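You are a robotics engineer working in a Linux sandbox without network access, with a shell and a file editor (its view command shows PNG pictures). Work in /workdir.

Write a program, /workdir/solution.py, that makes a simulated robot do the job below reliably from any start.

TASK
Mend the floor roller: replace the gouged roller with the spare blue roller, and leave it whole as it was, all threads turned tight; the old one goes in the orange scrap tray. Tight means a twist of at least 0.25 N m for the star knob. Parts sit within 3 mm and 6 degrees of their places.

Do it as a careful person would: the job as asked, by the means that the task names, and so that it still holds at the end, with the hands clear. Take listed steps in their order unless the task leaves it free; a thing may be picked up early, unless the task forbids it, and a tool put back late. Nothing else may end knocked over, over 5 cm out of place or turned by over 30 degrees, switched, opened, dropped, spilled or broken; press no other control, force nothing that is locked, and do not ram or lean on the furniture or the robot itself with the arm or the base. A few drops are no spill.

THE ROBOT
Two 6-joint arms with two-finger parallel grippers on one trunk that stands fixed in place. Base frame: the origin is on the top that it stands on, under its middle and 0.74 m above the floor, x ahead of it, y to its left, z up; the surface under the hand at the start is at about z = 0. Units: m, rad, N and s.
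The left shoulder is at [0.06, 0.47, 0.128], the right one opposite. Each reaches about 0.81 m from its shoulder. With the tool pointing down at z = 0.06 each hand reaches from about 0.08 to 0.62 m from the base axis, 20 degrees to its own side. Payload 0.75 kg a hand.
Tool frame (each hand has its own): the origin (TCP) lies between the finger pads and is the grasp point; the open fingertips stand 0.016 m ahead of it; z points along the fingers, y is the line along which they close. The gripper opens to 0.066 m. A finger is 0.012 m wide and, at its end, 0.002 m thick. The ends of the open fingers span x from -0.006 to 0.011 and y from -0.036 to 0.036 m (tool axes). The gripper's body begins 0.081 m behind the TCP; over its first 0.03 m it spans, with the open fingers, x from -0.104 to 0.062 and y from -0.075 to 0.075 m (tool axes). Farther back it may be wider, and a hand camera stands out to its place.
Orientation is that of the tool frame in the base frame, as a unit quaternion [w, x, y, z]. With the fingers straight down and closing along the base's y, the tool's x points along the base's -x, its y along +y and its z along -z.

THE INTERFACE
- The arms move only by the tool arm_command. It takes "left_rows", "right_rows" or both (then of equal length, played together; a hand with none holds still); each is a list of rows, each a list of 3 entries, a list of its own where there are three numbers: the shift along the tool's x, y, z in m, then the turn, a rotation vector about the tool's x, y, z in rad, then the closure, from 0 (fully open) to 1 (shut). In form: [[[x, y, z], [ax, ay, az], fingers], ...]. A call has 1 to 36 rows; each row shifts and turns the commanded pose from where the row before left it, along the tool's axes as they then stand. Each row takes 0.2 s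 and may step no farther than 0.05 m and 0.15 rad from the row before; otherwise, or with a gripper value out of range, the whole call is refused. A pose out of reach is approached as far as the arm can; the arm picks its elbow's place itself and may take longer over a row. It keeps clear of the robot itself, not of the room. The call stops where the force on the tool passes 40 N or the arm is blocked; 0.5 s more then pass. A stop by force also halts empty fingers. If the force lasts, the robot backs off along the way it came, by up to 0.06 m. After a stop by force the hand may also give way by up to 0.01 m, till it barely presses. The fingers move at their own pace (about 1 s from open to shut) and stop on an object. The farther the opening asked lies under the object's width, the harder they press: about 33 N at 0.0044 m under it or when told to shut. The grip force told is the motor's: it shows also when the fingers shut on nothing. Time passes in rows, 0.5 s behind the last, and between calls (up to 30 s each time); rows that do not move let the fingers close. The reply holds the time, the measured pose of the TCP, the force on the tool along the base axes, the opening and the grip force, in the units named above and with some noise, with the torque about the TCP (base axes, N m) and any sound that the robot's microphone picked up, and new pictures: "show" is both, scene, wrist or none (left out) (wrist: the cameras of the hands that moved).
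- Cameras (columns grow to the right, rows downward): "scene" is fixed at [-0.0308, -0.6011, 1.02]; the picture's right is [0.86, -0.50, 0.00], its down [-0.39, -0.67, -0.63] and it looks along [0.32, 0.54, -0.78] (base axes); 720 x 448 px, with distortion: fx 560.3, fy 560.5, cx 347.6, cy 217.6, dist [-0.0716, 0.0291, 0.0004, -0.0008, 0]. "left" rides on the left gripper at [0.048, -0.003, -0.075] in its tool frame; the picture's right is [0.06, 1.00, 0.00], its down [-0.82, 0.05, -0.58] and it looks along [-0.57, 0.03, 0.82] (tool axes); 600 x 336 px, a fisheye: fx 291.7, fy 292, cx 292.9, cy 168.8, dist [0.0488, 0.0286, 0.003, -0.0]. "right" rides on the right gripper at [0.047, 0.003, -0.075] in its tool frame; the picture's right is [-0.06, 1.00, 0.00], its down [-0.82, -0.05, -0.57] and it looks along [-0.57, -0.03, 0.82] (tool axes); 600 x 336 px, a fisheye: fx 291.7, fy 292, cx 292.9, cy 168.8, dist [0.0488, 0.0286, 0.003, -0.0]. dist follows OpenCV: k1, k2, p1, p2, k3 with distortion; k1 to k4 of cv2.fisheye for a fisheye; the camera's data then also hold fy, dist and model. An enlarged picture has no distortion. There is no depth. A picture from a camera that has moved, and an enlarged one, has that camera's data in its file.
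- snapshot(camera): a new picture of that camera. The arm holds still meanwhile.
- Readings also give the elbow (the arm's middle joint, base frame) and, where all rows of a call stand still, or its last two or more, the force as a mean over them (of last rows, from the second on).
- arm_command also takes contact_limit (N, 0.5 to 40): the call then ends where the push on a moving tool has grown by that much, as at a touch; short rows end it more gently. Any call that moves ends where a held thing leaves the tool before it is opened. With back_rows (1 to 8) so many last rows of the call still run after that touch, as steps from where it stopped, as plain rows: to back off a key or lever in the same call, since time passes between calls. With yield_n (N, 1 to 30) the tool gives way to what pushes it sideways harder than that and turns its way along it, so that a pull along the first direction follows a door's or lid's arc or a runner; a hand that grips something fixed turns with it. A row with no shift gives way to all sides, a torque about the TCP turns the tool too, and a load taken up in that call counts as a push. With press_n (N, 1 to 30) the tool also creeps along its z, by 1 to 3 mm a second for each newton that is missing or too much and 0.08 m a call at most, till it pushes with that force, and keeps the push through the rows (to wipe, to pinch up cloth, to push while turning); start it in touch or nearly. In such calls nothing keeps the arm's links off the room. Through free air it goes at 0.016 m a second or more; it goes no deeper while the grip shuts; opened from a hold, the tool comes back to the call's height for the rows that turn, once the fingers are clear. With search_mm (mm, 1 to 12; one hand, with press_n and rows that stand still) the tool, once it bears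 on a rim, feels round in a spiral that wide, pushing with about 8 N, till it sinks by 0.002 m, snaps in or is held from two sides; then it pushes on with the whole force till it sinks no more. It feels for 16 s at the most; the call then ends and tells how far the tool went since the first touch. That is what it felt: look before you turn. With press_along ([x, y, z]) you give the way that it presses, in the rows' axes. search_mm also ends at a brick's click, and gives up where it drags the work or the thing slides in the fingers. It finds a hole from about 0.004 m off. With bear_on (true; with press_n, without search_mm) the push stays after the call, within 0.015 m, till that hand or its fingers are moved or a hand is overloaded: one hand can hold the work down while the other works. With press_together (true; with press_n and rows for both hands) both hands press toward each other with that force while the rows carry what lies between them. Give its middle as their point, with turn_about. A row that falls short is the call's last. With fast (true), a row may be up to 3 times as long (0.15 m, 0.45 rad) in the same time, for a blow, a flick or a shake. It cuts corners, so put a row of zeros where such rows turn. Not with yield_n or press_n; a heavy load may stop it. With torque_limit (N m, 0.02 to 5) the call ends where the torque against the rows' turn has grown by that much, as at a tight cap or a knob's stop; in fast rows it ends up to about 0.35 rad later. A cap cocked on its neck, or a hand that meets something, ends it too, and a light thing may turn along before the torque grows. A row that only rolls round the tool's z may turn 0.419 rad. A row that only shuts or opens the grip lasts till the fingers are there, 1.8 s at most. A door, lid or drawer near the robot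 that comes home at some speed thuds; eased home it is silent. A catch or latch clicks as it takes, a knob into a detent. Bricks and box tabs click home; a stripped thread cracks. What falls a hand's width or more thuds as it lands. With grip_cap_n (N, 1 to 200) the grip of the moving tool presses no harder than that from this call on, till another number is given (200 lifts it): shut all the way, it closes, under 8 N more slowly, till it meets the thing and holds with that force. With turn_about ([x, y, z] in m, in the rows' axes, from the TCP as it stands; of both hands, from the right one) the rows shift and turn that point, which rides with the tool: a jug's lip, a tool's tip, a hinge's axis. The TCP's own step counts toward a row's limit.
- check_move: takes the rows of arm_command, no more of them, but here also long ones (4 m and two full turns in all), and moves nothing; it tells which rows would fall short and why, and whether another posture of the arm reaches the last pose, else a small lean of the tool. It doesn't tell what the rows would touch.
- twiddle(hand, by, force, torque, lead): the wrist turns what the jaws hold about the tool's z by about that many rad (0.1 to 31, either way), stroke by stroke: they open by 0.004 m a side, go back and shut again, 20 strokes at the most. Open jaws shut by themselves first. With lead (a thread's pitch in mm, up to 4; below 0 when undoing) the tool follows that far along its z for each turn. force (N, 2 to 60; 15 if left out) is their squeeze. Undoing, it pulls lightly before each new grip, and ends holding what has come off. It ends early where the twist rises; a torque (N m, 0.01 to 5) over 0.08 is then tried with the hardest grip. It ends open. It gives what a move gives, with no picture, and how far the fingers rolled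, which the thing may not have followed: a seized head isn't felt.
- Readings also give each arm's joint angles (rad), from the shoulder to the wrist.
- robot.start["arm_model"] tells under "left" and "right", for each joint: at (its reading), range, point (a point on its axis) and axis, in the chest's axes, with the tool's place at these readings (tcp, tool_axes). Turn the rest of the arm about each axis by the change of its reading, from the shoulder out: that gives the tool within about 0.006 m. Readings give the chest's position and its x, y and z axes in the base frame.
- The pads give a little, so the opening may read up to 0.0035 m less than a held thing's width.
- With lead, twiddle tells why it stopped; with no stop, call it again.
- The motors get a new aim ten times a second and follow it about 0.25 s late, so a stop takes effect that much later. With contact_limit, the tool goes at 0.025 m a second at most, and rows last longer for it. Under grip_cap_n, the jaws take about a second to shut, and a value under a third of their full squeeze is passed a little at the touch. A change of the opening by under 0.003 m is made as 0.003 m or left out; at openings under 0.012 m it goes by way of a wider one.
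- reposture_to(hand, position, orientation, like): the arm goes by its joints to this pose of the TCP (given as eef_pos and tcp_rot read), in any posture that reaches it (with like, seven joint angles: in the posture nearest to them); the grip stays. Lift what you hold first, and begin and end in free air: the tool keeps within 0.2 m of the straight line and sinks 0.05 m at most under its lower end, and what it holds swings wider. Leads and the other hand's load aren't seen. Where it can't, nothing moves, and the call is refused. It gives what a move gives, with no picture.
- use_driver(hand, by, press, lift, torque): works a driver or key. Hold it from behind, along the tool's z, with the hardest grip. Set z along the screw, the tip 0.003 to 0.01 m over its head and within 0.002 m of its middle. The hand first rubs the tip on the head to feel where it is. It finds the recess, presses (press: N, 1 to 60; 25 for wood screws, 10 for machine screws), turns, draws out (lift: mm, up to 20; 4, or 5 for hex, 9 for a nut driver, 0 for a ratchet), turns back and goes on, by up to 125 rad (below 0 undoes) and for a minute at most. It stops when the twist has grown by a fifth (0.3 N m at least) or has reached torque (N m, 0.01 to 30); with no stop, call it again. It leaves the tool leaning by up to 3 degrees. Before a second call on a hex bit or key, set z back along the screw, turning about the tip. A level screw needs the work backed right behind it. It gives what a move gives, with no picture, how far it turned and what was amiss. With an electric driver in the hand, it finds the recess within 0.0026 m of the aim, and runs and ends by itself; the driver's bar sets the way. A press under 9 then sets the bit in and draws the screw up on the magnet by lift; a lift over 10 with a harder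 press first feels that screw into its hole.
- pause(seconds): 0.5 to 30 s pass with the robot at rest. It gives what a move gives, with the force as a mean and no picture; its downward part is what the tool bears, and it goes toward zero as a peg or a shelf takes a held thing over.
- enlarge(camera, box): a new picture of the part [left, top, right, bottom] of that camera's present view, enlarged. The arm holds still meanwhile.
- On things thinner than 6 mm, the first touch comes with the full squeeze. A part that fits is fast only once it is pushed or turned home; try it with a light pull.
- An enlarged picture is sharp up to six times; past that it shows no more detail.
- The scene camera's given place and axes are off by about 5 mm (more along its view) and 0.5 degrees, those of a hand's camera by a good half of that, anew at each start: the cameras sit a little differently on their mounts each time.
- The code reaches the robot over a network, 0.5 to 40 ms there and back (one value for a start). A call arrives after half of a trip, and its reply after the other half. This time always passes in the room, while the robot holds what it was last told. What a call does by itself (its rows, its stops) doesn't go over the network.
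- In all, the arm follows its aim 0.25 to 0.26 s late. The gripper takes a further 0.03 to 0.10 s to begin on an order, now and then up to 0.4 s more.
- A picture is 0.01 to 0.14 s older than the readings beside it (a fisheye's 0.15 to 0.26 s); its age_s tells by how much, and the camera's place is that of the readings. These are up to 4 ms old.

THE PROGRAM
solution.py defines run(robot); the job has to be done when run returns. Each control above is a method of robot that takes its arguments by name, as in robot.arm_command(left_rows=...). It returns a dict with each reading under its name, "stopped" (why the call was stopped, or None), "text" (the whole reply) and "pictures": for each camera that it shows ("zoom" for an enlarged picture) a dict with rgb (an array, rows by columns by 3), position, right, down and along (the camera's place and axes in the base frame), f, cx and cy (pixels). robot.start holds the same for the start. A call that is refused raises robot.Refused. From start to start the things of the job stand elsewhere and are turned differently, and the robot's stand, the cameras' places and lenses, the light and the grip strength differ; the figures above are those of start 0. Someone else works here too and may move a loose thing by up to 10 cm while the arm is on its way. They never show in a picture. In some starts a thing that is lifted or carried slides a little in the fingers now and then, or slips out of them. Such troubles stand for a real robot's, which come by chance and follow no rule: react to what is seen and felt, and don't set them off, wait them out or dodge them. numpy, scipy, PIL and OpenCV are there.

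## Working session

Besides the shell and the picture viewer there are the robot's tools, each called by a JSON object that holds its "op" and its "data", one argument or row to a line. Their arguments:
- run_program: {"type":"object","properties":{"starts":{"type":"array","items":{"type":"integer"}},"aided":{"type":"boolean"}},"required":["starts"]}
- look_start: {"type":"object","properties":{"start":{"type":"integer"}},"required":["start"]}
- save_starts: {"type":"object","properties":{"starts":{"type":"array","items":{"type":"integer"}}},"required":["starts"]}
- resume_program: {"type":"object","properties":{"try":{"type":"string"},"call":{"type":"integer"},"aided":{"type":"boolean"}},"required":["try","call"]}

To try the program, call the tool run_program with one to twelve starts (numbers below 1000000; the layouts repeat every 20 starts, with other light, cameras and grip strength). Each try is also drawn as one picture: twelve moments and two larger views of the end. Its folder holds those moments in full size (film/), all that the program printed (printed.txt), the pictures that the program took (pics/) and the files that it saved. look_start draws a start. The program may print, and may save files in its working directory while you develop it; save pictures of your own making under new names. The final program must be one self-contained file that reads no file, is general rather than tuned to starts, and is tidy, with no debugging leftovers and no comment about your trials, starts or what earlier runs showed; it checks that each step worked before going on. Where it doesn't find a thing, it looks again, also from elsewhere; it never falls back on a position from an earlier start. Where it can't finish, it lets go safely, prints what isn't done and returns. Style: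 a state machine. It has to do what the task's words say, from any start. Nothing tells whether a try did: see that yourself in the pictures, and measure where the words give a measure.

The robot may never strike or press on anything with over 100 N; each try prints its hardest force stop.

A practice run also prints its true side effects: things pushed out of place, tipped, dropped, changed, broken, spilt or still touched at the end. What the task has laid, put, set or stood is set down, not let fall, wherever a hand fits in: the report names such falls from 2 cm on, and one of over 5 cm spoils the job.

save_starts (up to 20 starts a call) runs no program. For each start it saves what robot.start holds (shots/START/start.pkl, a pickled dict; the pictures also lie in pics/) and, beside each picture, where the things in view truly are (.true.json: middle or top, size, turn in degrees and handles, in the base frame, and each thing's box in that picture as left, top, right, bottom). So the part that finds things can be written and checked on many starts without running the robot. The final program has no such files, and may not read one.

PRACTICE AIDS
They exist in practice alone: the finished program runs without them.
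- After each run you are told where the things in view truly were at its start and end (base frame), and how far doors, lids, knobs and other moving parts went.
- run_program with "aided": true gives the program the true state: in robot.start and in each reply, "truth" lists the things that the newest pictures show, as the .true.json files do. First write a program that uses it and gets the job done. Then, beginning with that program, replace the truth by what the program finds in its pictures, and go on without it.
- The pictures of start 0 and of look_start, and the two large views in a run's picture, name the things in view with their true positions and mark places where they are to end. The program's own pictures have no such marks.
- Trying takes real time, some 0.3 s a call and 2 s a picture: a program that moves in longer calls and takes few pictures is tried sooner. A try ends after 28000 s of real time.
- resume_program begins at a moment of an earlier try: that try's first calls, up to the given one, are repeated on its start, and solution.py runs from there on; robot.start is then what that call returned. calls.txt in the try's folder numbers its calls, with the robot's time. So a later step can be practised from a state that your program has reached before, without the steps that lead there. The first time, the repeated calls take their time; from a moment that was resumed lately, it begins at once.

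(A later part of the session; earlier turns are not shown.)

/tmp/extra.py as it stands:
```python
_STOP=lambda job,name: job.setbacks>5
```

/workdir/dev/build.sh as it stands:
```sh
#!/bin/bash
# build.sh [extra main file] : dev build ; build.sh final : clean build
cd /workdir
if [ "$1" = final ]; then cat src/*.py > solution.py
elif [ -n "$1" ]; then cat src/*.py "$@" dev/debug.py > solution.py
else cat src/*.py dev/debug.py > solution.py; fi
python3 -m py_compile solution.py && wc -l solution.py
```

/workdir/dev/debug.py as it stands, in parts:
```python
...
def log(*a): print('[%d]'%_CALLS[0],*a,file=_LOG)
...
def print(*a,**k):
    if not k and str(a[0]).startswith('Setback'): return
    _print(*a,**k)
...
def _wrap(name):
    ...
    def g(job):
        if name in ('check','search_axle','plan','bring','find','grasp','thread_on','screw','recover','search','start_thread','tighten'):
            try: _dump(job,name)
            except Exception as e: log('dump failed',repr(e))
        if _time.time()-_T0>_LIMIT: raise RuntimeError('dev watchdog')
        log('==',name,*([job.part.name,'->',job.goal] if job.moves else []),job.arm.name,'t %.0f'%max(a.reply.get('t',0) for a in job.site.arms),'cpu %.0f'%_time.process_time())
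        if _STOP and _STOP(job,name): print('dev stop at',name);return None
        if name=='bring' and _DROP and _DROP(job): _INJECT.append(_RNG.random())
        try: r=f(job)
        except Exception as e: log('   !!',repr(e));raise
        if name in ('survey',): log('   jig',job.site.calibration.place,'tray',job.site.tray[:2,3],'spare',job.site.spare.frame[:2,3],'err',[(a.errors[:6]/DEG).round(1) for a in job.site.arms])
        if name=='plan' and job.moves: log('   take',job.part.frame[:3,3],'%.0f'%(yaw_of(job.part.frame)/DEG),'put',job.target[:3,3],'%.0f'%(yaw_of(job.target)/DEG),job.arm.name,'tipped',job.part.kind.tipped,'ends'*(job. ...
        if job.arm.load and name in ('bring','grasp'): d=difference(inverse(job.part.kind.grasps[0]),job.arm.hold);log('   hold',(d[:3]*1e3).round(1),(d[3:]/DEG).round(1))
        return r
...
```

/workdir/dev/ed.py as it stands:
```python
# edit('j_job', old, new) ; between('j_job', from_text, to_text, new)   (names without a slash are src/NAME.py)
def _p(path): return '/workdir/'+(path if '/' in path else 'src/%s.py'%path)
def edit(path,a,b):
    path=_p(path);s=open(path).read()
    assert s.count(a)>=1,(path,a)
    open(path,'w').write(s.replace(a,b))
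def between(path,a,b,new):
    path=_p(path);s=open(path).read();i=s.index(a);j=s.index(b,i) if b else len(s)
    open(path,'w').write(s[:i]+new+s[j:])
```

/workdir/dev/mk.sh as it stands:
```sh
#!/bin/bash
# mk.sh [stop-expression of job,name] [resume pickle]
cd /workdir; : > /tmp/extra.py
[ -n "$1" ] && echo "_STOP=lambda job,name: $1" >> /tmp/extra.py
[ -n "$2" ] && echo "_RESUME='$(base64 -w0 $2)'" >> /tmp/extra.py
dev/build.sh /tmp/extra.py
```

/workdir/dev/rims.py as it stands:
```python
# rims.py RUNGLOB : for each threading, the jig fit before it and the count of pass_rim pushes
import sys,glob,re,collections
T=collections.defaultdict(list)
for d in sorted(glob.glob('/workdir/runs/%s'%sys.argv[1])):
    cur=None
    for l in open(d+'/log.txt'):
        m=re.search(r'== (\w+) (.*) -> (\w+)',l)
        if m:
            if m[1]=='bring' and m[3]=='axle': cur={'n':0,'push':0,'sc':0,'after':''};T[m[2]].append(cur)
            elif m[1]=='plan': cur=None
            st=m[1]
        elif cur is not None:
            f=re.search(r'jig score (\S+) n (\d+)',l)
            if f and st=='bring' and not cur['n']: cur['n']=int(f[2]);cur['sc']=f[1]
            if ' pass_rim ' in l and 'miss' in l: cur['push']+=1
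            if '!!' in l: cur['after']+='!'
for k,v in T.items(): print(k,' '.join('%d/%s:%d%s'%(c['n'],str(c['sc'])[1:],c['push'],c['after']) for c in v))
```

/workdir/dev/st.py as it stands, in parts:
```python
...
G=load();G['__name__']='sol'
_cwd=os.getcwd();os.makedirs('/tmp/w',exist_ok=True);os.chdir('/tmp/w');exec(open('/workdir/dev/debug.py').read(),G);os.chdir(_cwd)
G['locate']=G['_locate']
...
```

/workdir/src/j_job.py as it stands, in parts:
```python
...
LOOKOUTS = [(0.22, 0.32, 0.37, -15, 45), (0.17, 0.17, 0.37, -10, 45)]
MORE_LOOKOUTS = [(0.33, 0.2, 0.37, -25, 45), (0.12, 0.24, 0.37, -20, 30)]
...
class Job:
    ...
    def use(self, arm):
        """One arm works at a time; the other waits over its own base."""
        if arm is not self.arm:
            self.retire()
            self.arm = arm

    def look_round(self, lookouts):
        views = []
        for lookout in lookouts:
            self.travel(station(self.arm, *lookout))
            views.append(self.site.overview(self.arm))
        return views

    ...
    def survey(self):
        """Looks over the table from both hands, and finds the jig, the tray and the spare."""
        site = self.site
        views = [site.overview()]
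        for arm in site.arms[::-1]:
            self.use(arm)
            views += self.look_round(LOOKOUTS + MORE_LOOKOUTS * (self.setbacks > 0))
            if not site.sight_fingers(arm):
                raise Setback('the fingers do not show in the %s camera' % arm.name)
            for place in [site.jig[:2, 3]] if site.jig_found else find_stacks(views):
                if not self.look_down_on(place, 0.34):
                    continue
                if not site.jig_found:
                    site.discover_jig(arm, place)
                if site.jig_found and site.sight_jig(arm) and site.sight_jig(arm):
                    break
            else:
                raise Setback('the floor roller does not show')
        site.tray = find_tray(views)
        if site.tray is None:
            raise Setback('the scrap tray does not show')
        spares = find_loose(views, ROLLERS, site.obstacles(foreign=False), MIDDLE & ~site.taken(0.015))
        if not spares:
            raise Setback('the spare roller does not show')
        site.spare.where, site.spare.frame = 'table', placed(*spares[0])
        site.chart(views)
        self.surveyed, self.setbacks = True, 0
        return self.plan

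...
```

View /workdir/runs/027_start230/film.png

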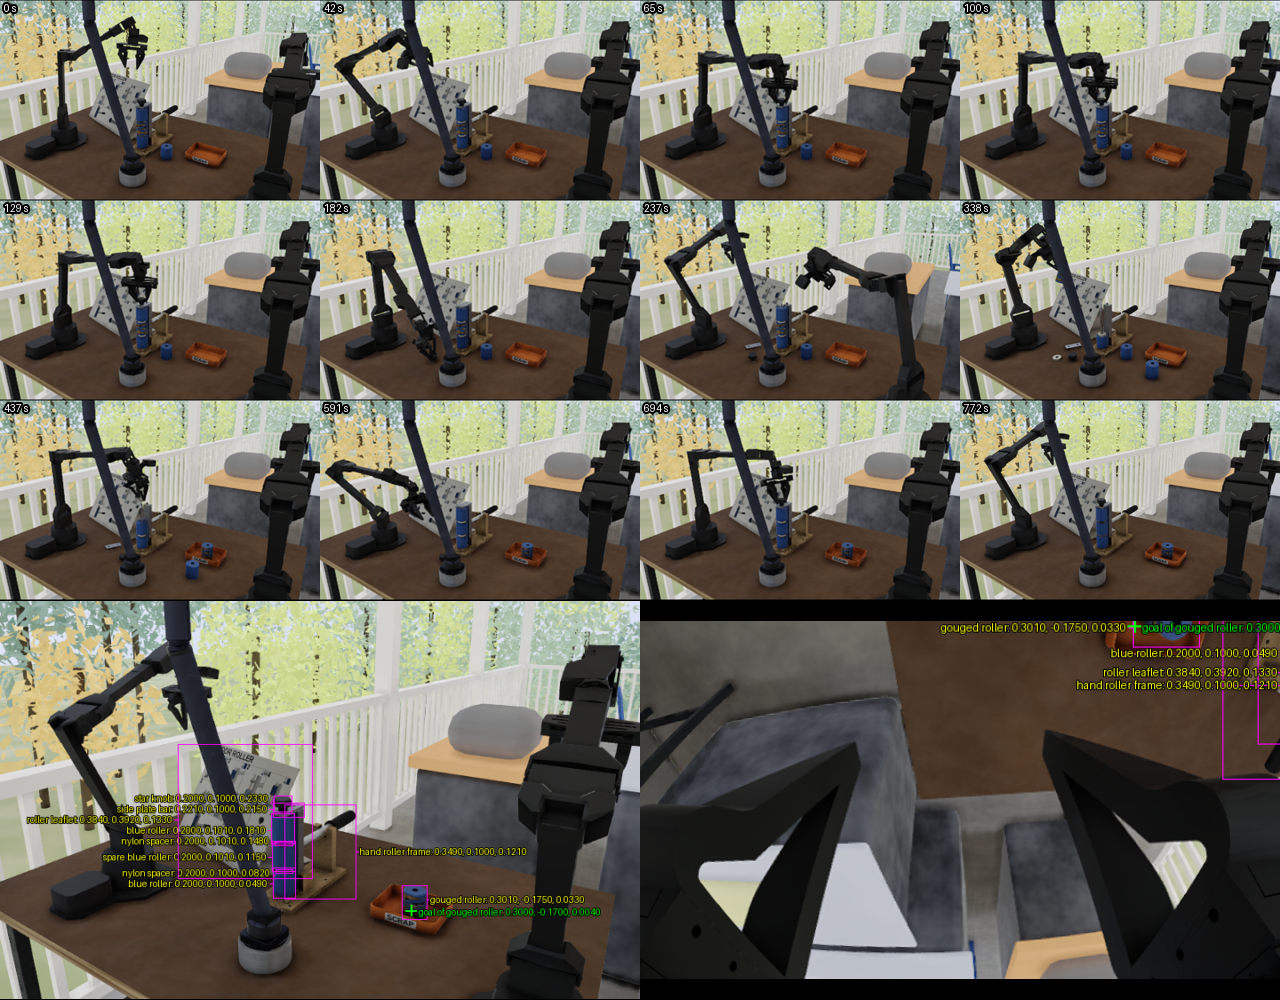

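```bash
cd /workdir && awk '/^\[24[0-9]\]|^\[25[0-9]\]|^\[26[0-9]\]|^\[27[0-2]\]/' runs/027_start241/log.txt | sed -E 's/lead \[[^]]*\]//; s/Mz.*t6 [-0-9.]+//' | cut -c1-170; echo; head -60 runs/027_start250/log.txt | grep -v "sync\|reply" | cut -c1-130
```

```text
[240]   grasp l 2 t 420 [269. 260.  16.] miss [-0.7 -0.4 -0.4] [-0.1 -0.1 -0.1]  F [-1. -3.  5.]  w 45.8 g 0
[241]   grasp l 1 t 421 [269. 260.  16.]   F [-1.  0.  5.]  w 30.8 g 33
[241]    hold [ 0.5 -0.1  0.8] [0.  0.  0.1]
[241] == lift side plate -> axle left t 421 cpu 30
[242]   lift l 4 t 422 [269. 260.  45.] miss [ 0.1  0.5 -0.7] [ 0.   0.1 -0.2] held [  8.3 152.   29.6]  F [-0. -0. -8.]  w 30.8 g 33
[242] == bring side plate -> axle left t 422 cpu 30
[243]    sync True dt 0.7 moved [ 0. -0. -1.  1.  2.  4.] None
[244]   travel l 21 t 428 [315. 102. 258.] miss [ 1.  -0.8  0.1] [ 0.1 -0.2  0.1] held [ 51.   -0.8 242.1]  F [  5. -12.   4.]  w 30.8 g 33
[245]    fit 55 PLATE score 0.69 n 263 moved [0.9 0.2 1. ] [-0.1  2.1  0.1]
[246]    fit 56 jig score 0.80 n 131 moved [ 0.5 -3.5  1.7] [-0.7  0.4  0.1]
[246]    chi2 24
[246]    hold [1.3 0.2 1.8] [-0.   2.2  0.3]
[246] == thread_on side plate -> axle left t 428 cpu 31
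[247]   thread_on l 5 t 430 [263. 103. 258.] miss [ 0.2 -0.2  0.4] [-0.   0.2 -0.2] held [  0.2  -0.1 242.4]  F [  4. -12.   2.]  w 30.8 g 33
[248]   thread_on l 1 t 431 [263. 104. 253.] miss [-0.4  0.9 -2.4] [0.4 0.1 0.3] held [ -0.3   0.9 237.6]  F [-1.  4. -1.]  w 30.8 g 33
[249]   thread_on l 1 t 432 [262. 103. 254.] miss [-0.8 -0.2 -1.1] [ 0.2 -0.   0.2] held [ -0.8  -0.2 238.9]  F [  3. -12.   3.]  w 30.8 g 33
[250]   hover l 2 t 433 [262. 103. 249.] miss [-0.8 -0.1  0.2] [ 0.1 -0.1 -0. ] held [ -0.8  -0.1 234.2]  F [  3. -12.   4.]  w 30.8 g 33
[251]   pass_rim l 4 t 434 [264. 102. 240.] miss [ 0.6 -0.3  1.6] [-0.1 -0.   0.1] held [  0.6  -0.4 224.6]  F [-1. -1.  8.]  w 30.8 g 33
[252]   pass_rim l 4 t 435 [262. 102. 236.] miss [-0.5 -0.5  7.3] [-0.6 -0.7  0.1] held [ -0.3  -0.7 221.2]  F [-2. -1. 15.]  w 30.8 g 33
[253]   hover l 1 t 436 [263. 103. 238.] miss [-0.1  0.3 -0.9] [0.1 0.1 0.2] held [ -0.1   0.3 223.1]  F [-3. 10. -6.]  w 30.8 g 33
[254]   hover l 1 t 437 [263. 103. 240.] miss [0.2 0.4 0.6] [0.1 0.1 0. ] held [  0.2   0.5 224.6]  F [ 1. -4. -3.]  w 30.8 g 32
[255]   pass_rim l 4 t 438 [263. 103. 231.] miss [0.4 0.1 1.9] [-0.3 -0.   0.2] held [  0.4   0.  215.9]  F [-0. -3.  8.]  w 30.8 g 32
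[256]   thread_on l 1 t 439 [263. 103. 231.] miss [0.3 0.1 1.7] [-0.2 -0.4  0. ] held [  0.5   0.1 215.7]  F [-1. -0.  6.]  w 30.8 g 32
[257]   thread_on l 3 t 440 [264. 103. 231.] miss [ 0.6 -0.2  6.5] [-0.4 -0.7 -0.1] held [  0.8  -0.3 215.3]  F [-1. -2. 15.]  w 30.8 g 33
[257]    !! Setback('the side plate does not get down to its seat')
[257] == recover side plate -> axle left t 440 cpu 31
[257] == lift side plate -> axle left t 440 cpu 31
[258]   lift l 4 t 441 [264. 103. 260.] miss [0.1 0.1 0.1] [-0.   0.1  0.1] held [  0.8  -0.2 245.1]  F [ 0. -1. -6.]  w 30.8 g 33
[258] == bring side plate -> axle left t 441 cpu 31
[259]    sync True dt 0.7 moved [ 0. -1. -1.  0. -0. -0.] None
[260]   travel l 8 t 444 [315. 105. 258.] miss [2.1 1.8 0.4] [-0.  -0.2  0.6] held [ 52.1   1.7 242.4]  F [  6. -13.   4.]  w 30.8 g 33
[261]    fit 57 PLATE score 0.77 n 251 moved [-0.9 -0.2 -6. ] [0.5 1.  0.2]
[262]    fit 58 jig score 0.77 n 158 moved [-0.7 -0.8  0.3] [-0.2  0.3  0.3]
[262]    chi2 8
[262]    hold [ 0.2 -0.  -4.1] [0.5 3.2 0.4]
[262] == thread_on side plate -> axle left t 444 cpu 32
[263]   thread_on l 5 t 447 [264. 103. 264.] miss [ 0.1 -0.2  0.2] [-0.1 -0.1  0.3] held [  0.1  -0.3 242.2]  F [  3. -11.   2.]  w 30.8 g 33
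[264]   thread_on l 1 t 448 [264. 103. 262.] miss [ 0.  -0.6  0.9] [-0.2  0.  -0. ] held [  0.   -0.6 240.9]  F [-1. -1.  3.]  w 30.8 g 33
[265]   hover l 2 t 449 [264. 103. 255.] miss [ 0.  -0.3 -0.3] [ 0.  -0.1  0.1] held [  0.   -0.3 233.7]  F [  2. -13.   3.]  w 30.8 g 33
[266]   pass_rim l 4 t 450 [263. 103. 245.] miss [-0.1  0.1  1. ] [-0.2 -0.1  0.1] held [ -0.1  -0.  224. ]  F [  2. -11.   4.]  w 30.8 g 33
[267]   pass_rim l 4 t 451 [263. 103. 235.] miss [-0.3 -0.1 -0.3] [-0.1  0.  -0.1] held [ -0.3  -0.1 213.7]  F [-1. -1.  5.]  w 30.8 g 33
[268]   thread_on l 1 t 452 [263. 103. 234.] miss [-0.2 -0.1 -1. ] [0.2 0.1 0.1] held [ -0.3  -0.  213. ]  F [-4. 10. -5.]  w 30.8 g 33
[269]   thread_on l 2 t 453 [263. 103. 232.] miss [-0.3 -0.4  1.4] [-0.1 -0.1 -0.1] held [ -0.3  -0.4 210.4]  F [  2. -12.   6.]  w 30.8 g 33
[269] == release side plate -> axle left t 453 cpu 32
[270]   release l 2 t 454 [264. 102. 231.] miss [ 0.3 -0.6 -0.5] [-0.2 -0.1 -0.2]  F [  3. -12.   4.]  w 45.8 g 0
[271]   release l 5 t 456 [264. 102. 286.] miss [ 0.1 -0.  -0.3] [-0.3  0.1 -0.1]  F [-2. 10. -7.]  w 45.8 g 0
[271] == check side plate -> axle left t 456 cpu 32
[272]    fit 59 jig score 0.78 n 660 moved [-0.5  1.3 -0.7] [ 0.5  0.  -0.2]
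[272]    chi2 21

[0] == begin star knob -> table right t 0 cpu 1
[2] == survey star knob -> table right t 2 cpu 1
[6]   travel r 20 t 13 [ 220. -321.  370.] miss [-0.4 -0.6 -0.3] [ 0.   0.  -0.1] lead [-0. -5. -2. -6. -7. -6.] F [0. 4. 7.] Mz -
[9]   travel r 8 t 16 [ 171. -170.  370.] miss [ 0.8 -0.2  0. ] [ 0.1 -0.   0.1] lead [  4.   3. -20.  -9.   8.   5.] F [ 2. -6. -
[11]    fit 1 fingers score 0.93 n 165 moved [-5.1  3.8  4.8] [-0.1 -0.1 -0.4]
[11]    chi2 16
[11]    !! Setback('the floor roller does not show')
[11] == recover star knob -> table right t 16 cpu 2
[11] == survey star knob -> table right t 16 cpu 2
[14]   travel r 8 t 20 [ 220. -320.  370.] miss [-0.3  0.3 -0.2] [0.1 0.1 0. ] lead [-3. -6. -1. -4. -4. -4.] F [-0.  4.  7.] Mz -
[17]   travel r 8 t 24 [ 169. -169.  370.] miss [-0.6  1.1 -0.2] [-0.2 -0.1  0. ] lead [  0.  -3. -14.  -7.   2.   3.] F [ 2. -7. 
[20]   travel r 11 t 28 [ 331. -200.  370.] miss [ 0.9 -0.2 -0. ] [0.1 0.  0. ] lead [  2. -17.  -2.  -5.  -1.   1.] F [4. 7. 6.] 
[23]   travel r 12 t 32 [ 120. -240.  372.] miss [ 0.1 -0.1  2. ] [ 0.6 -0.  -0.1] lead [  0.  -8. -13.  -4.   6.  -2.] F [1. 4. 1
[25]    fit 2 fingers score 0.86 n 173 moved [-0.1 -0.   0.1] [-0.   0.1 -0.1]
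[25]    chi2 0
[27]   travel r 8 t 36 [140.   6. 340.] miss [-0.3 -0.6 -0.4] [-0.2 -0.1  0.1] lead [ -3.  -1. -20.   1.  -6.  -1.] F [ -1. -10.  
[28]    fit 3 jig score 0.73 n 473 moved [20.4 34.2 -5.1] [-1.5  2.5  2.4]
[28]    chi2 12
[29]    fit 4 jig score 0.66 n 1074 moved [ 0.6 -1.2 -0.5] [-0.1  0.  -0. ]
[29]    fit 5 jig score 0.66 n 1074 moved [-0. -0. -0.] [-0.  0.  0.]
[29]    chi2 1
[30]    fit 6 jig score 0.66 n 1073 moved [-0.  -0.4 -0.2] [-0.  0.  0.]
[30]    fit 7 jig score 0.66 n 1075 moved [-0. -0. -0.] [-0.  0.  0.]
[30]    chi2 0
[33]   travel r 22 t 49 [ 300. -470.  360.] miss [ 0.   0.2 -0.5] [-0.  -0.1  0.2] lead [ -3. -10.  -4.   2.   6.   4.] F [ 7. -0.
[36]   travel l 20 t 60 [220. 320. 370.] miss [ 0.3  0.3 -0.4] [ 0.1 -0.  -0.1] lead [ 5. -5. -3. -8. -3.  1.] F [ 1. -3.  7.] Mz 
[39]   travel l 8 t 63 [170. 170. 370.] miss [-0.5  0.2 -0. ] [ 0.1  0.  -0. ] lead [  2.  -1. -16.  -9.   0.   4.] F [ 2.  7. -6.
[42]   travel l 11 t 67 [330. 199. 369.] miss [ 0.3 -1.3 -0.8] [-0.   0.2 -0.2] lead [ -0. -21.   1.  -7.  -4.   3.] F [ 4. -8.  7
[45]   travel l 11 t 71 [120. 240. 371.] miss [ 0.1 -0.4  1.5] [-0.  -0.2 -0. ] lead [  1. -15.  -9.  -2.  -1.   4.] F [ 1. -3. -3
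[47]    fit 8 fingers score 0.88 n 168 moved [-0.3  3.2  1.6] [0.1 0.2 0.2]
[47]    chi2 4
[49]   travel l 5 t 74 [154. 118. 341.] miss [-0.7  0.1  0.6] [-0.2  0.1  0.1] lead [ -4.  -1. -14.  -8.  -5.   1.] F [-0.  9. -5.
[50]    fit 9 jig score 0.75 n 784 moved [-7.5  2.2  1.5] [ 0.6  0.7 -4.9]
[50]    chi2 9
[51]    fit 10 jig score 0.75 n 769 moved [-0.   0.4 -0.3] [ 0. -0. -0.]
```

```bash
cd /workdir; grep -h "reply" runs/02[67]_*/log.txt | grep -v "taken" | sed -E 's/^\[[0-9]+\] +reply //; s/[0-9]+\.[0-9]+|[0-9]+/N/g' | sort | uniq -c | sort -rn | cut -c1-260 | head
```

```text
     22 arm_command N stopped in row N (left hand): the torque grew by the amount asked; the commanded pose is now the measured one ['stopped in row N (left hand): the torque grew by the amount asked; the commanded pose is now the measured one']
      3 arm_command N stopped in row N (left hand): the held thing left the tool; the commanded pose is now the measured one ['stopped in row N (left hand): the held thing left the tool; the commanded pose is now the measured one']
```

```bash
cd /workdir && cat > dev/twist.py <<'E'
import re,sys,glob
for p in sorted(glob.glob('/workdir/runs/%s/log.txt'%sys.argv[1])):
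    L=open(p).read()
    if '== tighten' not in L: print(p.split('/')[-2],'-');continue
    un=L[L.index('== unscrew'):].split('\n')[1]
    L=L[L.rindex('== tighten'):];L=L[:L.index('== release')] if '== release' in L else L
    grips=[]
    for g in L.split('go_back')[:-1]:
        v=re.findall(r'tighten .*?Mz (\S+) t6 (\S+) w \S+ g (\d+)',g);v=[x for x in v if int(x[2])>10]
        grips.append('%d:%s'%(len(v)-1,v[-1][1]))
    print(p.split('/')[-2],' '.join(grips),'g',v[-1][2])
E
python3 dev/twist.py '02[67]_*'
```

```text
026_start200 6:0.61 3:0.59 g 33
026_start201 -
026_start202 7:0.68 3:0.60 g 30
026_start203 7:0.56 4:0.57 g 33
026_start205 9:0.57 4:0.61 g 33
026_start209 8:0.61 3:0.58 g 32
026_start210 -
026_start211 5:0.55 3:0.56 g 34
026_start212 8:0.62 3:0.60 g 33
026_start214 4:0.59 g 33
026_start217 5:0.63 4:0.58 g 29
026_start219 7:0.56 3:0.68 g 33
027_start221 9:0.63 3:0.60 g 33
027_start224 4:0.59 g 32
027_start226 6:0.59 3:0.64 g 33
027_start227 8:0.61 3:0.67 g 33
027_start228 9:0.58 3:0.59 g 34
027_start230 6:0.63 3:0.60 g 31
027_start233 7:0.62 3:0.64 g 33
027_start235 5:0.56 4:0.57 g 33
027_start236 6:0.63 3:0.65 g 33
027_start238 9:0.58 4:0.60 g 33
027_start241 6:0.56 4:0.56 g 33
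027_start250 6:0.59 3:0.55 g 33
```

```bash
cd /workdir && cat > /tmp/e.py <<'E'
from ed import *
edit('j_job','''        for arm in site.arms[::-1]:
            self.use(arm)
            views += self.look_round(LOOKOUTS + MORE_LOOKOUTS * (self.setbacks > 0))
''','''        for arm in site.arms if self.setbacks % 2 else site.arms[::-1]:
            self.use(arm)
            views += self.look_round(LOOKOUTS + MORE_LOOKOUTS * (self.setbacks > 0))
''')
edit('dev/debug.py',"if name=='bring' and _DROP","if name in ('bring','check_tray') and _DROP")
E
dev/py /tmp/e.py; cat dev/drop.py
dev/mk.sh "job.setbacks>5"
```

```text
_STOP=lambda job,name: name=='start_thread'
_DONE=[]
def _DROP(job):
    key=(job.part.name,job.goal)
    if key in _DONE or job.given_up or len(job.moves)>1 and job.moves[1][0] is job.part: return False
    _DONE.append(key)
    return _RNG.random()<{'star knob':0.3,'spacer':0.3,'side plate':0.5}.get(job.part.name,0.7)
2265 solution.py
```

{"op": "run_program", "data": {
  "starts": [270,290,260,262,263,265,269,272,274,277,279,271]
}}

```text
start 270: the program ran to its end; ended at 749 s after 385 calls; force stops 0; side effects: none; picture: runs/028_start270/film.png
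truly, at the start (base frame, m): blue roller middle [0.2, 0.1, 0.049], turned -90.0 degrees; nylon spacer middle [0.2, 0.1, 0.082], turned -90.0 degrees; spare blue roller middle [0.205, -0.027, 0.029], turned -39.0 degrees; nylon spacer middle [0.2, 0.1, 0.148], turned -90.0 degrees; blue roller middle [0.2, 0.1, 0.181], turned -90.0 degrees; side plate bar middle [0.221, 0.1, 0.215], turned -90.0 degrees; star knob middle [0.2, 0.1, 0.233], turned -90.0 degrees; gouged roller middle [0.2, 0.1, 0.115], turned -90.0 degrees; scrap top [0.3, -0.17, 0.004], turned -90.0 degrees; hand roller frame middle [0.35, 0.1, 0.121], turned -90.0 degrees; roller leaflet middle [0.384, 0.392, 0.133], turned -107.0 degrees; orange scrap tray middle [0.3, -0.17, 0.015], turned -90.0 degrees
truly, at the end (base frame, m): blue roller middle [0.2, 0.1, 0.049], turned -90.0 degrees; nylon spacer middle [0.2, 0.1, 0.082], turned -90.0 degrees; spare blue roller middle [0.2, 0.101, 0.115], turned -58.0 degrees; nylon spacer middle [0.2, 0.1, 0.148], turned -81.0 degrees; blue roller middle [0.2, 0.101, 0.181], turned -89.0 degrees; side plate bar middle [0.221, 0.101, 0.215], turned -90.0 degrees; star knob middle [0.2, 0.1, 0.233], turned -132.0 degrees; gouged roller middle [0.302, -0.174, 0.033], turned -122.0 degrees; scrap top [0.3, -0.17, 0.004], turned -90.0 degrees; roller leaflet middle [0.384, 0.392, 0.133], turned -107.0 degrees; hand roller frame middle [0.35, 0.1, 0.121], turned -90.0 degrees
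The floor roller is mended.
real 920 s, calls 385

start 290: the program ran to its end; ended at 729 s after 404 calls; force stops 0; side effects: none; picture: runs/028_start290/film.png
truly, at the start (base frame, m): blue roller middle [0.2, 0.1, 0.049], turned -90.0 degrees; nylon spacer middle [0.2, 0.1, 0.082], turned -90.0 degrees; spare blue roller middle [0.205, -0.027, 0.029], turned -39.0 degrees; nylon spacer middle [0.2, 0.1, 0.148], turned -90.0 degrees; blue roller middle [0.2, 0.1, 0.181], turned -90.0 degrees; side plate bar middle [0.221, 0.1, 0.215], turned -90.0 degrees; star knob middle [0.2, 0.1, 0.233], turned -90.0 degrees; gouged roller middle [0.2, 0.1, 0.115], turned -90.0 degrees; scrap top [0.3, -0.17, 0.004], turned -90.0 degrees; hand roller frame middle [0.35, 0.1, 0.121], turned -90.0 degrees; roller leaflet middle [0.384, 0.392, 0.133], turned -107.0 degrees; orange scrap tray middle [0.3, -0.17, 0.015], turned -90.0 degrees
truly, at the end (base frame, m): blue roller middle [0.2, 0.1, 0.049], turned -90.0 degrees; nylon spacer middle [0.2, 0.1, 0.082], turned -90.0 degrees; spare blue roller middle [0.2, 0.1, 0.115], turned -32.0 degrees; nylon spacer middle [0.2, 0.1, 0.148], turned -80.0 degrees; blue roller middle [0.2, 0.1, 0.181], turned -84.0 degrees; side plate bar middle [0.221, 0.1, 0.215], turned -90.0 degrees; star knob middle [0.2, 0.1, 0.233], turned -111.0 degrees; gouged roller middle [0.303, -0.179, 0.033], turned -112.0 degrees; scrap top [0.3, -0.17, 0.004], turned -90.0 degrees; roller leaflet middle [0.384, 0.392, 0.133], turned -107.0 degrees; hand roller frame middle [0.35, 0.1, 0.121], turned -90.0 degrees
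The floor roller is mended.
real 958 s, calls 404

start 260: the program ran to its end; ended at 655 s after 368 calls; force stops 0; side effects: none; picture: runs/028_start260/film.png
truly, at the start (base frame, m): blue roller middle [0.3, 0.05, 0.049], turned -90.0 degrees; nylon spacer middle [0.3, 0.05, 0.082], turned -90.0 degrees; spare blue roller middle [0.198, -0.027, 0.029], turned 62.0 degrees; nylon spacer middle [0.3, 0.05, 0.148], turned -90.0 degrees; blue roller middle [0.3, 0.05, 0.181], turned -90.0 degrees; side plate bar middle [0.321, 0.05, 0.215], turned -90.0 degrees; star knob middle [0.3, 0.05, 0.233], turned -90.0 degrees; gouged roller middle [0.3, 0.05, 0.115], turned -90.0 degrees; scrap top [0.331, -0.153, 0.004], turned 88.0 degrees; roller leaflet middle [0.502, 0.407, 0.133], turned -74.0 degrees; orange scrap tray middle [0.331, -0.153, 0.015], turned 88.0 degrees
truly, at the end (base frame, m): blue roller middle [0.3, 0.05, 0.049], turned -90.0 degrees; nylon spacer middle [0.3, 0.051, 0.082], turned -90.0 degrees; spare blue roller middle [0.3, 0.05, 0.115], turned 31.0 degrees; blue roller middle [0.3, 0.05, 0.181], turned -100.0 degrees; side plate bar middle [0.321, 0.051, 0.215], turned -90.0 degrees; star knob middle [0.3, 0.05, 0.233], turned -104.0 degrees; gouged roller middle [0.333, -0.156, 0.033], turned -106.0 degrees; scrap top [0.331, -0.153, 0.004], turned 88.0 degrees; roller leaflet middle [0.502, 0.407, 0.133], turned -74.0 degrees
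The floor roller is mended.
real 879 s, calls 368

start 262: the program ran to its end; ended at 633 s after 357 calls; force stops 0; side effects: none; picture: runs/028_start262/film.png
truly, at the start (base frame, m): blue roller middle [0.3, 0.1, 0.049], turned -90.0 degrees; nylon spacer middle [0.3, 0.1, 0.082], turned -90.0 degrees; spare blue roller middle [0.346, -0.012, 0.029], turned 83.0 degrees; nylon spacer middle [0.3, 0.1, 0.148], turned -90.0 degrees; blue roller middle [0.3, 0.1, 0.181], turned -90.0 degrees; side plate bar middle [0.321, 0.1, 0.215], turned -90.0 degrees; star knob middle [0.3, 0.1, 0.233], turned -90.0 degrees; gouged roller middle [0.3, 0.1, 0.115], turned -90.0 degrees; scrap top [0.291, -0.152, 0.004], turned 47.0 degrees; roller leaflet middle [0.566, 0.406, 0.133], turned -86.0 degrees; hand roller frame middle [0.45, 0.1, 0.121], turned -90.0 degrees
truly, at the end (base frame, m): blue roller middle [0.3, 0.1, 0.049], turned -90.0 degrees; nylon spacer middle [0.3, 0.1, 0.082], turned -90.0 degrees; spare blue roller middle [0.3, 0.1, 0.115], turned 83.0 degrees; nylon spacer middle [0.299, 0.1, 0.148], turned -90.0 degrees; blue roller middle [0.3, 0.101, 0.181], turned -90.0 degrees; side plate bar middle [0.32, 0.1, 0.215], turned -89.0 degrees; star knob middle [0.3, 0.1, 0.233], turned -107.0 degrees; gouged roller middle [0.297, -0.155, 0.033], turned -145.0 degrees; scrap top [0.291, -0.152, 0.004], turned 47.0 degrees; roller leaflet middle [0.566, 0.406, 0.133], turned -86.0 degrees
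The floor roller is mended.
real 845 s, calls 357

start 263: the program ran to its end; ended at 667 s after 377 calls; force stops 0; side effects: none; picture: runs/028_start263/film.png
truly, at the start (base frame, m): blue roller middle [0.2, 0.0, 0.049], turned -90.0 degrees; nylon spacer middle [0.2, 0.0, 0.082], turned -90.0 degrees; spare blue roller middle [0.194, -0.098, 0.029], turned -94.0 degrees; nylon spacer middle [0.2, 0.0, 0.148], turned -90.0 degrees; blue roller middle [0.2, 0.0, 0.181], turned -90.0 degrees; side plate bar middle [0.221, 0.0, 0.215], turned -90.0 degrees; star knob middle [0.2, 0.0, 0.233], turned -90.0 degrees; gouged roller middle [0.2, 0.0, 0.115], turned -90.0 degrees; scrap top [0.3, -0.27, 0.004], turned -90.0 degrees; hand roller frame middle [0.35, 0.0, 0.121], turned -90.0 degrees; roller leaflet middle [0.421, 0.312, 0.133], turned -108.0 degrees; orange scrap tray middle [0.3, -0.27, 0.015], turned -90.0 degrees
truly, at the end (base frame, m): blue roller middle [0.2, 0.0, 0.049], turned -90.0 degrees; nylon spacer middle [0.2, 0.0, 0.082], turned -90.0 degrees; spare blue roller middle [0.2, 0.001, 0.115], turned -93.0 degrees; nylon spacer middle [0.2, 0.001, 0.148], turned -111.0 degrees; blue roller middle [0.2, 0.001, 0.181], turned -91.0 degrees; side plate bar middle [0.221, 0.0, 0.215], turned -89.0 degrees; star knob middle [0.2, 0.0, 0.233], turned -106.0 degrees; gouged roller middle [0.309, -0.265, 0.033], turned -126.0 degrees; scrap top [0.3, -0.27, 0.004], turned -90.0 degrees; roller leaflet middle [0.421, 0.312, 0.133], turned -108.0 degrees; orange scrap tray middle [0.3, -0.27, 0.015], turned -90.0 degrees
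The floor roller is mended.
real 913 s, calls 377

start 265: the program ran to its end; ended at 732 s after 445 calls; force stops 0; side effects: none; picture: runs/028_start265/film.png
truly, at the start (base frame, m): blue roller middle [0.3, 0.05, 0.049], turned -90.0 degrees; nylon spacer middle [0.3, 0.05, 0.082], turned -90.0 degrees; spare blue roller middle [0.114, -0.067, 0.029], turned -178.0 degrees; nylon spacer middle [0.3, 0.05, 0.148], turned -90.0 degrees; blue roller middle [0.3, 0.05, 0.181], turned -90.0 degrees; side plate bar middle [0.321, 0.05, 0.215], turned -90.0 degrees; star knob middle [0.3, 0.05, 0.233], turned -90.0 degrees; gouged roller middle [0.3, 0.05, 0.115], turned -90.0 degrees; scrap top [0.4, -0.22, 0.004], turned -90.0 degrees; roller leaflet middle [0.569, 0.4, 0.133], turned -78.0 degrees; orange scrap tray middle [0.4, -0.22, 0.015], turned -90.0 degrees
truly, at the end (base frame, m): blue roller middle [0.3, 0.05, 0.049], turned -90.0 degrees; nylon spacer middle [0.3, 0.05, 0.082], turned -90.0 degrees; spare blue roller middle [0.3, 0.051, 0.115], turned 10.0 degrees; nylon spacer middle [0.299, 0.05, 0.148], turned -91.0 degrees; blue roller middle [0.299, 0.051, 0.181], turned -89.0 degrees; side plate bar middle [0.321, 0.051, 0.215], turned -90.0 degrees; star knob middle [0.3, 0.05, 0.233], turned -120.0 degrees; gouged roller middle [0.393, -0.219, 0.033], turned -116.0 degrees; scrap top [0.4, -0.22, 0.004], turned -90.0 degrees; roller leaflet middle [0.569, 0.4, 0.133], turned -78.0 degrees; orange scrap tray middle [0.4, -0.22, 0.015], turned -90.0 degrees
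The floor roller is mended.
real 978 s, calls 445

start 269: the program ran to its end; ended at 656 s after 371 calls; force stops 0; side effects: none; picture: runs/028_start269/film.png
truly, at the start (base frame, m): blue roller middle [0.25, 0.1, 0.049], turned -90.0 degrees; spare blue roller middle [0.175, -0.038, 0.029], turned -107.0 degrees; blue roller middle [0.25, 0.1, 0.181], turned -90.0 degrees; side plate bar middle [0.271, 0.1, 0.215], turned -90.0 degrees; star knob middle [0.25, 0.1, 0.233], turned -90.0 degrees; gouged roller middle [0.25, 0.1, 0.115], turned -90.0 degrees; scrap top [0.35, -0.17, 0.004], turned -90.0 degrees; hand roller frame middle [0.4, 0.1, 0.121], turned -90.0 degrees; roller leaflet middle [0.475, 0.428, 0.133], turned -91.0 degrees; orange scrap tray middle [0.35, -0.17, 0.015], turned -90.0 degrees
truly, at the end (base frame, m): blue roller middle [0.25, 0.1, 0.049], turned -90.0 degrees; spare blue roller middle [0.25, 0.1, 0.115], turned -137.0 degrees; blue roller middle [0.25, 0.1, 0.181], turned -100.0 degrees; side plate bar middle [0.271, 0.101, 0.215], turned -90.0 degrees; star knob middle [0.25, 0.1, 0.233], turned -101.0 degrees; gouged roller middle [0.358, -0.165, 0.033], turned -120.0 degrees; scrap top [0.35, -0.17, 0.004], turned -90.0 degrees; roller leaflet middle [0.475, 0.428, 0.133], turned -91.0 degrees
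The floor roller is mended.
real 888 s, calls 371

start 272: the program ran to its end; ended at 710 s after 380 calls; force stops 0; side effects: none; picture: runs/028_start272/film.png
truly, at the start (base frame, m): blue roller middle [0.25, 0.1, 0.049], turned -90.0 degrees; nylon spacer middle [0.25, 0.1, 0.082], turned -90.0 degrees; spare blue roller middle [0.129, -0.132, 0.029], turned -153.0 degrees; nylon spacer middle [0.25, 0.1, 0.148], turned -90.0 degrees; blue roller middle [0.25, 0.1, 0.181], turned -90.0 degrees; side plate bar middle [0.271, 0.1, 0.215], turned -90.0 degrees; star knob middle [0.25, 0.1, 0.233], turned -90.0 degrees; gouged roller middle [0.25, 0.1, 0.115], turned -90.0 degrees; scrap top [0.323, -0.071, 0.004], turned 81.0 degrees; hand roller frame middle [0.4, 0.1, 0.121], turned -90.0 degrees; roller leaflet middle [0.439, 0.449, 0.133], turned -108.0 degrees; orange scrap tray middle [0.323, -0.071, 0.015], turned 81.0 degrees
truly, at the end (base frame, m): blue roller middle [0.25, 0.1, 0.049], turned -90.0 degrees; nylon spacer middle [0.25, 0.1, 0.082], turned -90.0 degrees; spare blue roller middle [0.25, 0.101, 0.115], turned -153.0 degrees; nylon spacer middle [0.25, 0.1, 0.148], turned -121.0 degrees; blue roller middle [0.25, 0.101, 0.181], turned -100.0 degrees; side plate bar middle [0.271, 0.101, 0.215], turned -90.0 degrees; star knob middle [0.25, 0.1, 0.233], turned -113.0 degrees; gouged roller middle [0.33, -0.074, 0.033], turned -118.0 degrees; scrap top [0.323, -0.071, 0.004], turned 81.0 degrees; roller leaflet middle [0.439, 0.449, 0.133], turned -108.0 degrees; hand roller frame middle [0.4, 0.1, 0.121], turned -90.0 degrees
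The floor roller is mended.
real 938 s, calls 380

start 274: the program ran to its end; ended at 647 s after 356 calls; force stops 0; side effects: none; picture: runs/028_start274/film.png
truly, at the start (base frame, m): blue roller middle [0.25, 0.1, 0.049], turned -90.0 degrees; nylon spacer middle [0.25, 0.1, 0.082], turned -90.0 degrees; spare blue roller middle [0.132, -0.152, 0.029], turned -120.0 degrees; nylon spacer middle [0.25, 0.1, 0.148], turned -90.0 degrees; blue roller middle [0.25, 0.1, 0.181], turned -90.0 degrees; side plate bar middle [0.271, 0.1, 0.215], turned -90.0 degrees; star knob middle [0.25, 0.1, 0.233], turned -90.0 degrees; gouged roller middle [0.25, 0.1, 0.115], turned -90.0 degrees; scrap top [0.35, -0.17, 0.004], turned -90.0 degrees; roller leaflet middle [0.475, 0.401, 0.133], turned -81.0 degrees; hand roller frame middle [0.4, 0.1, 0.121], turned -90.0 degrees; orange scrap tray middle [0.35, -0.17, 0.015], turned -90.0 degrees
truly, at the end (base frame, m): blue roller middle [0.25, 0.1, 0.049], turned -90.0 degrees; spare blue roller middle [0.25, 0.101, 0.115], turned -100.0 degrees; blue roller middle [0.25, 0.101, 0.181], turned -90.0 degrees; side plate bar middle [0.271, 0.1, 0.215], turned -90.0 degrees; star knob middle [0.25, 0.1, 0.233], turned -103.0 degrees; gouged roller middle [0.351, -0.168, 0.033], turned -111.0 degrees; scrap top [0.35, -0.17, 0.004], turned -90.0 degrees; roller leaflet middle [0.475, 0.401, 0.133], turned -81.0 degrees; hand roller frame middle [0.4, 0.1, 0.121], turned -90.0 degrees
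The floor roller is mended.
real 855 s, calls 356

start 277: the program ran to its end; ended at 648 s after 357 calls; force stops 0; side effects: none; picture: runs/028_start277/film.png
truly, at the start (base frame, m): blue roller middle [0.25, 0.1, 0.049], turned -90.0 degrees; nylon spacer middle [0.25, 0.1, 0.082], turned -90.0 degrees; spare blue roller middle [0.17, -0.171, 0.029], turned 118.0 degrees; nylon spacer middle [0.25, 0.1, 0.148], turned -90.0 degrees; blue roller middle [0.25, 0.1, 0.181], turned -90.0 degrees; side plate bar middle [0.271, 0.1, 0.215], turned -90.0 degrees; star knob middle [0.25, 0.1, 0.233], turned -90.0 degrees; gouged roller middle [0.25, 0.1, 0.115], turned -90.0 degrees; scrap top [0.297, -0.09, 0.004], turned 81.0 degrees; hand roller frame middle [0.4, 0.1, 0.121], turned -90.0 degrees; roller leaflet middle [0.453, 0.438, 0.133], turned -75.0 degrees
truly, at the end (base frame, m): blue roller middle [0.25, 0.1, 0.049], turned -90.0 degrees; nylon spacer middle [0.25, 0.1, 0.082], turned -90.0 degrees; spare blue roller middle [0.25, 0.1, 0.115], turned -170.0 degrees; nylon spacer middle [0.25, 0.1, 0.148], turned -92.0 degrees; blue roller middle [0.25, 0.1, 0.181], turned -91.0 degrees; side plate bar middle [0.271, 0.1, 0.215], turned -90.0 degrees; star knob middle [0.25, 0.1, 0.233], turned -99.0 degrees; gouged roller middle [0.295, -0.093, 0.033], turned -119.0 degrees; scrap top [0.297, -0.09, 0.004], turned 81.0 degrees; roller leaflet middle [0.453, 0.438, 0.133], turned -75.0 degrees; hand roller frame middle [0.4, 0.1, 0.121], turned -90.0 degrees
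The floor roller is mended.
real 901 s, calls 357

start 279: the program ran to its end; ended at 643 s after 347 calls; force stops 0; side effects: none; picture: runs/028_start279/film.png
truly, at the start (base frame, m): blue roller middle [0.25, 0.1, 0.049], turned -90.0 degrees; nylon spacer middle [0.25, 0.1, 0.082], turned -90.0 degrees; spare blue roller middle [0.291, -0.032, 0.029], turned 175.0 degrees; nylon spacer middle [0.25, 0.1, 0.148], turned -90.0 degrees; blue roller middle [0.25, 0.1, 0.181], turned -90.0 degrees; side plate bar middle [0.271, 0.1, 0.215], turned -90.0 degrees; star knob middle [0.25, 0.1, 0.233], turned -90.0 degrees; gouged roller middle [0.25, 0.1, 0.115], turned -90.0 degrees; scrap top [0.35, -0.17, 0.004], turned -90.0 degrees; hand roller frame middle [0.4, 0.1, 0.121], turned -90.0 degrees; roller leaflet middle [0.487, 0.385, 0.133], turned -99.0 degrees; orange scrap tray middle [0.35, -0.17, 0.015], turned -90.0 degrees
truly, at the end (base frame, m): blue roller middle [0.25, 0.1, 0.049], turned -90.0 degrees; nylon spacer middle [0.25, 0.1, 0.082], turned -90.0 degrees; spare blue roller middle [0.25, 0.1, 0.115], turned -164.0 degrees; nylon spacer middle [0.25, 0.1, 0.148], turned -110.0 degrees; blue roller middle [0.25, 0.101, 0.181], turned -100.0 degrees; side plate bar middle [0.271, 0.1, 0.215], turned -90.0 degrees; star knob middle [0.25, 0.1, 0.233], turned -103.0 degrees; gouged roller middle [0.358, -0.17, 0.033], turned -127.0 degrees; scrap top [0.35, -0.17, 0.004], turned -90.0 degrees; roller leaflet middle [0.487, 0.385, 0.133], turned -99.0 degrees; hand roller frame middle [0.399, 0.1, 0.121], turned -90.0 degrees
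The floor roller is mended.
real 867 s, calls 347

start 271: the program ran to its end; ended at 731 s after 407 calls; force stops 0; side effects: none; picture: runs/028_start271/film.png
truly, at the start (base frame, m): blue roller middle [0.25, 0.0, 0.049], turned -90.0 degrees; nylon spacer middle [0.25, 0.0, 0.082], turned -90.0 degrees; spare blue roller middle [0.329, 0.092, 0.029], turned 100.0 degrees; nylon spacer middle [0.25, 0.0, 0.148], turned -90.0 degrees; blue roller middle [0.25, 0.0, 0.181], turned -90.0 degrees; side plate bar middle [0.271, 0.0, 0.215], turned -90.0 degrees; star knob middle [0.25, 0.0, 0.233], turned -90.0 degrees; gouged roller middle [0.25, 0.0, 0.115], turned -90.0 degrees; scrap top [0.318, -0.135, 0.004], turned -88.0 degrees; roller leaflet middle [0.447, 0.366, 0.133], turned -72.0 degrees
truly, at the end (base frame, m): blue roller middle [0.25, 0.0, 0.049], turned -90.0 degrees; nylon spacer middle [0.25, 0.0, 0.082], turned -90.0 degrees; spare blue roller middle [0.25, 0.0, 0.115], turned 160.0 degrees; nylon spacer middle [0.25, 0.0, 0.148], turned -59.0 degrees; blue roller middle [0.25, 0.0, 0.181], turned -90.0 degrees; side plate bar middle [0.272, 0.0, 0.215], turned -89.0 degrees; star knob middle [0.25, 0.0, 0.233], turned -108.0 degrees; gouged roller middle [0.324, -0.136, 0.033], turned -89.0 degrees; scrap top [0.318, -0.135, 0.004], turned -89.0 degrees; roller leaflet middle [0.447, 0.366, 0.133], turned -72.0 degrees
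The floor roller is mended.
real 929 s, calls 407
```

```bash
cd /workdir; cp -r src src_bak_028; grep "!!" runs/028_*/log.txt | cut -c6-170; for r in runs/028_*; do echo -n "${r#runs/}: "; grep "tray in place\|== search" $r/log.txt | cut -c1-46 | tr '\n' ' '; echo; done; python3 dev/twist.py '028_*' | tr '\n' ';'; echo; dev/py dev/rims.py '028_*' | cut -c1-260
```

```text
028_start265/log.txt:[253]    !! Setback('the spacer does not go over the axle')
028_start290/log.txt:[139]    !! Setback('the left arm was stopped: stopped in row 14 (left hand): the held thing left the tool; the commanded pose is now the measur
028_start260: [149]    tray in place True [-3.  1.] 
028_start262: [148]    tray in place True [-9.  0.] 
028_start263: [150]    tray in place False None [150] == search_tray gouged roller -> tray rig 
028_start265: [150]    tray in place False None [150] == search_tray gouged roller -> tray rig 
028_start269: [153]    tray in place True [-6. -5.] 
028_start270: [156]    tray in place True [4. 3.] [284] == search star knob -> axle left t 534 c 
028_start271: [149]    tray in place True [-7.  3.] [204] == search spacer -> axle left t 388 cpu  
028_start272: [147]    tray in place True [-8.  0.] [201] == search spacer -> axle left t 383 cpu  
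028_start274: [150]    tray in place True [0. 1.] 
028_start277: [148]    tray in place True [2. 0.] 
028_start279: [148]    tray in place True [-6.  1.] 
028_start290: [140] == search_axle spacer -> table left t 29 [147] == search spacer -> table left t 295 cpu [169]    tray in place True [-3.  9.] 
028_start260 6:0.56 3:0.59 g 33;028_start262 8:0.60 3:0.59 g 33;028_start263 8:0.60 3:0.61 g 33;028_start265 9:0.64 6:0.64 3:0.59 g 33;028_start269 8:0.69 3:0.64 g 31;028_start270 6:0.60 2:0.55 g 33;028_start271 7:0.69 3:0.65 g 31;028_start272 6:0.58 4:0.56 g 33;028_start274 6:0.57 3:0.56 g 33;028_start277 5:0.62 2:0.56 g 33;028_start279 6:0.60 3:0.62 g 33;028_start290 7:0.58 3:0.56 g 33;
spare roller 211/.85:3 179/.94:2 270/.85:2 148/.91:2 264/.78:2 250/.86:2 171/.94:3 271/.86:3 289/.89:2 168/.94:2 269/.89:2 282/.83:2
spacer 378/.74:2 390/.71:2 388/.72:3 386/.71:7! 388/.70:3 387/.78:2 318/.77:2 373/.65:2 359/.66:2 352/.71:2 366/.76:2 388/.75:2 380/.71:2
outer roller 190/.88:2 187/.85:2 247/.82:3 188/.79:2 190/.85:2 270/.82:2 193/.81:2 174/.80:2 181/.85:2 189/.81:2 174/.85:2 282/.79:3
side plate 132/.81:2 133/.73:2 195/.73:2 131/.85:2 132/.81:2 155/.72:2 137/.83:2 130/.81:2 170/.83:2 175/.83:2 173/.72:2 135/.83:2
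star knob 862/.58:0 732/.66:0 912/.57:0 723/.63:0 864/.59:0 693/.64:0 897/.60:0 616/.72:0 622/.70:0 613/.63:0 849/.60:0 740/.61:0
```

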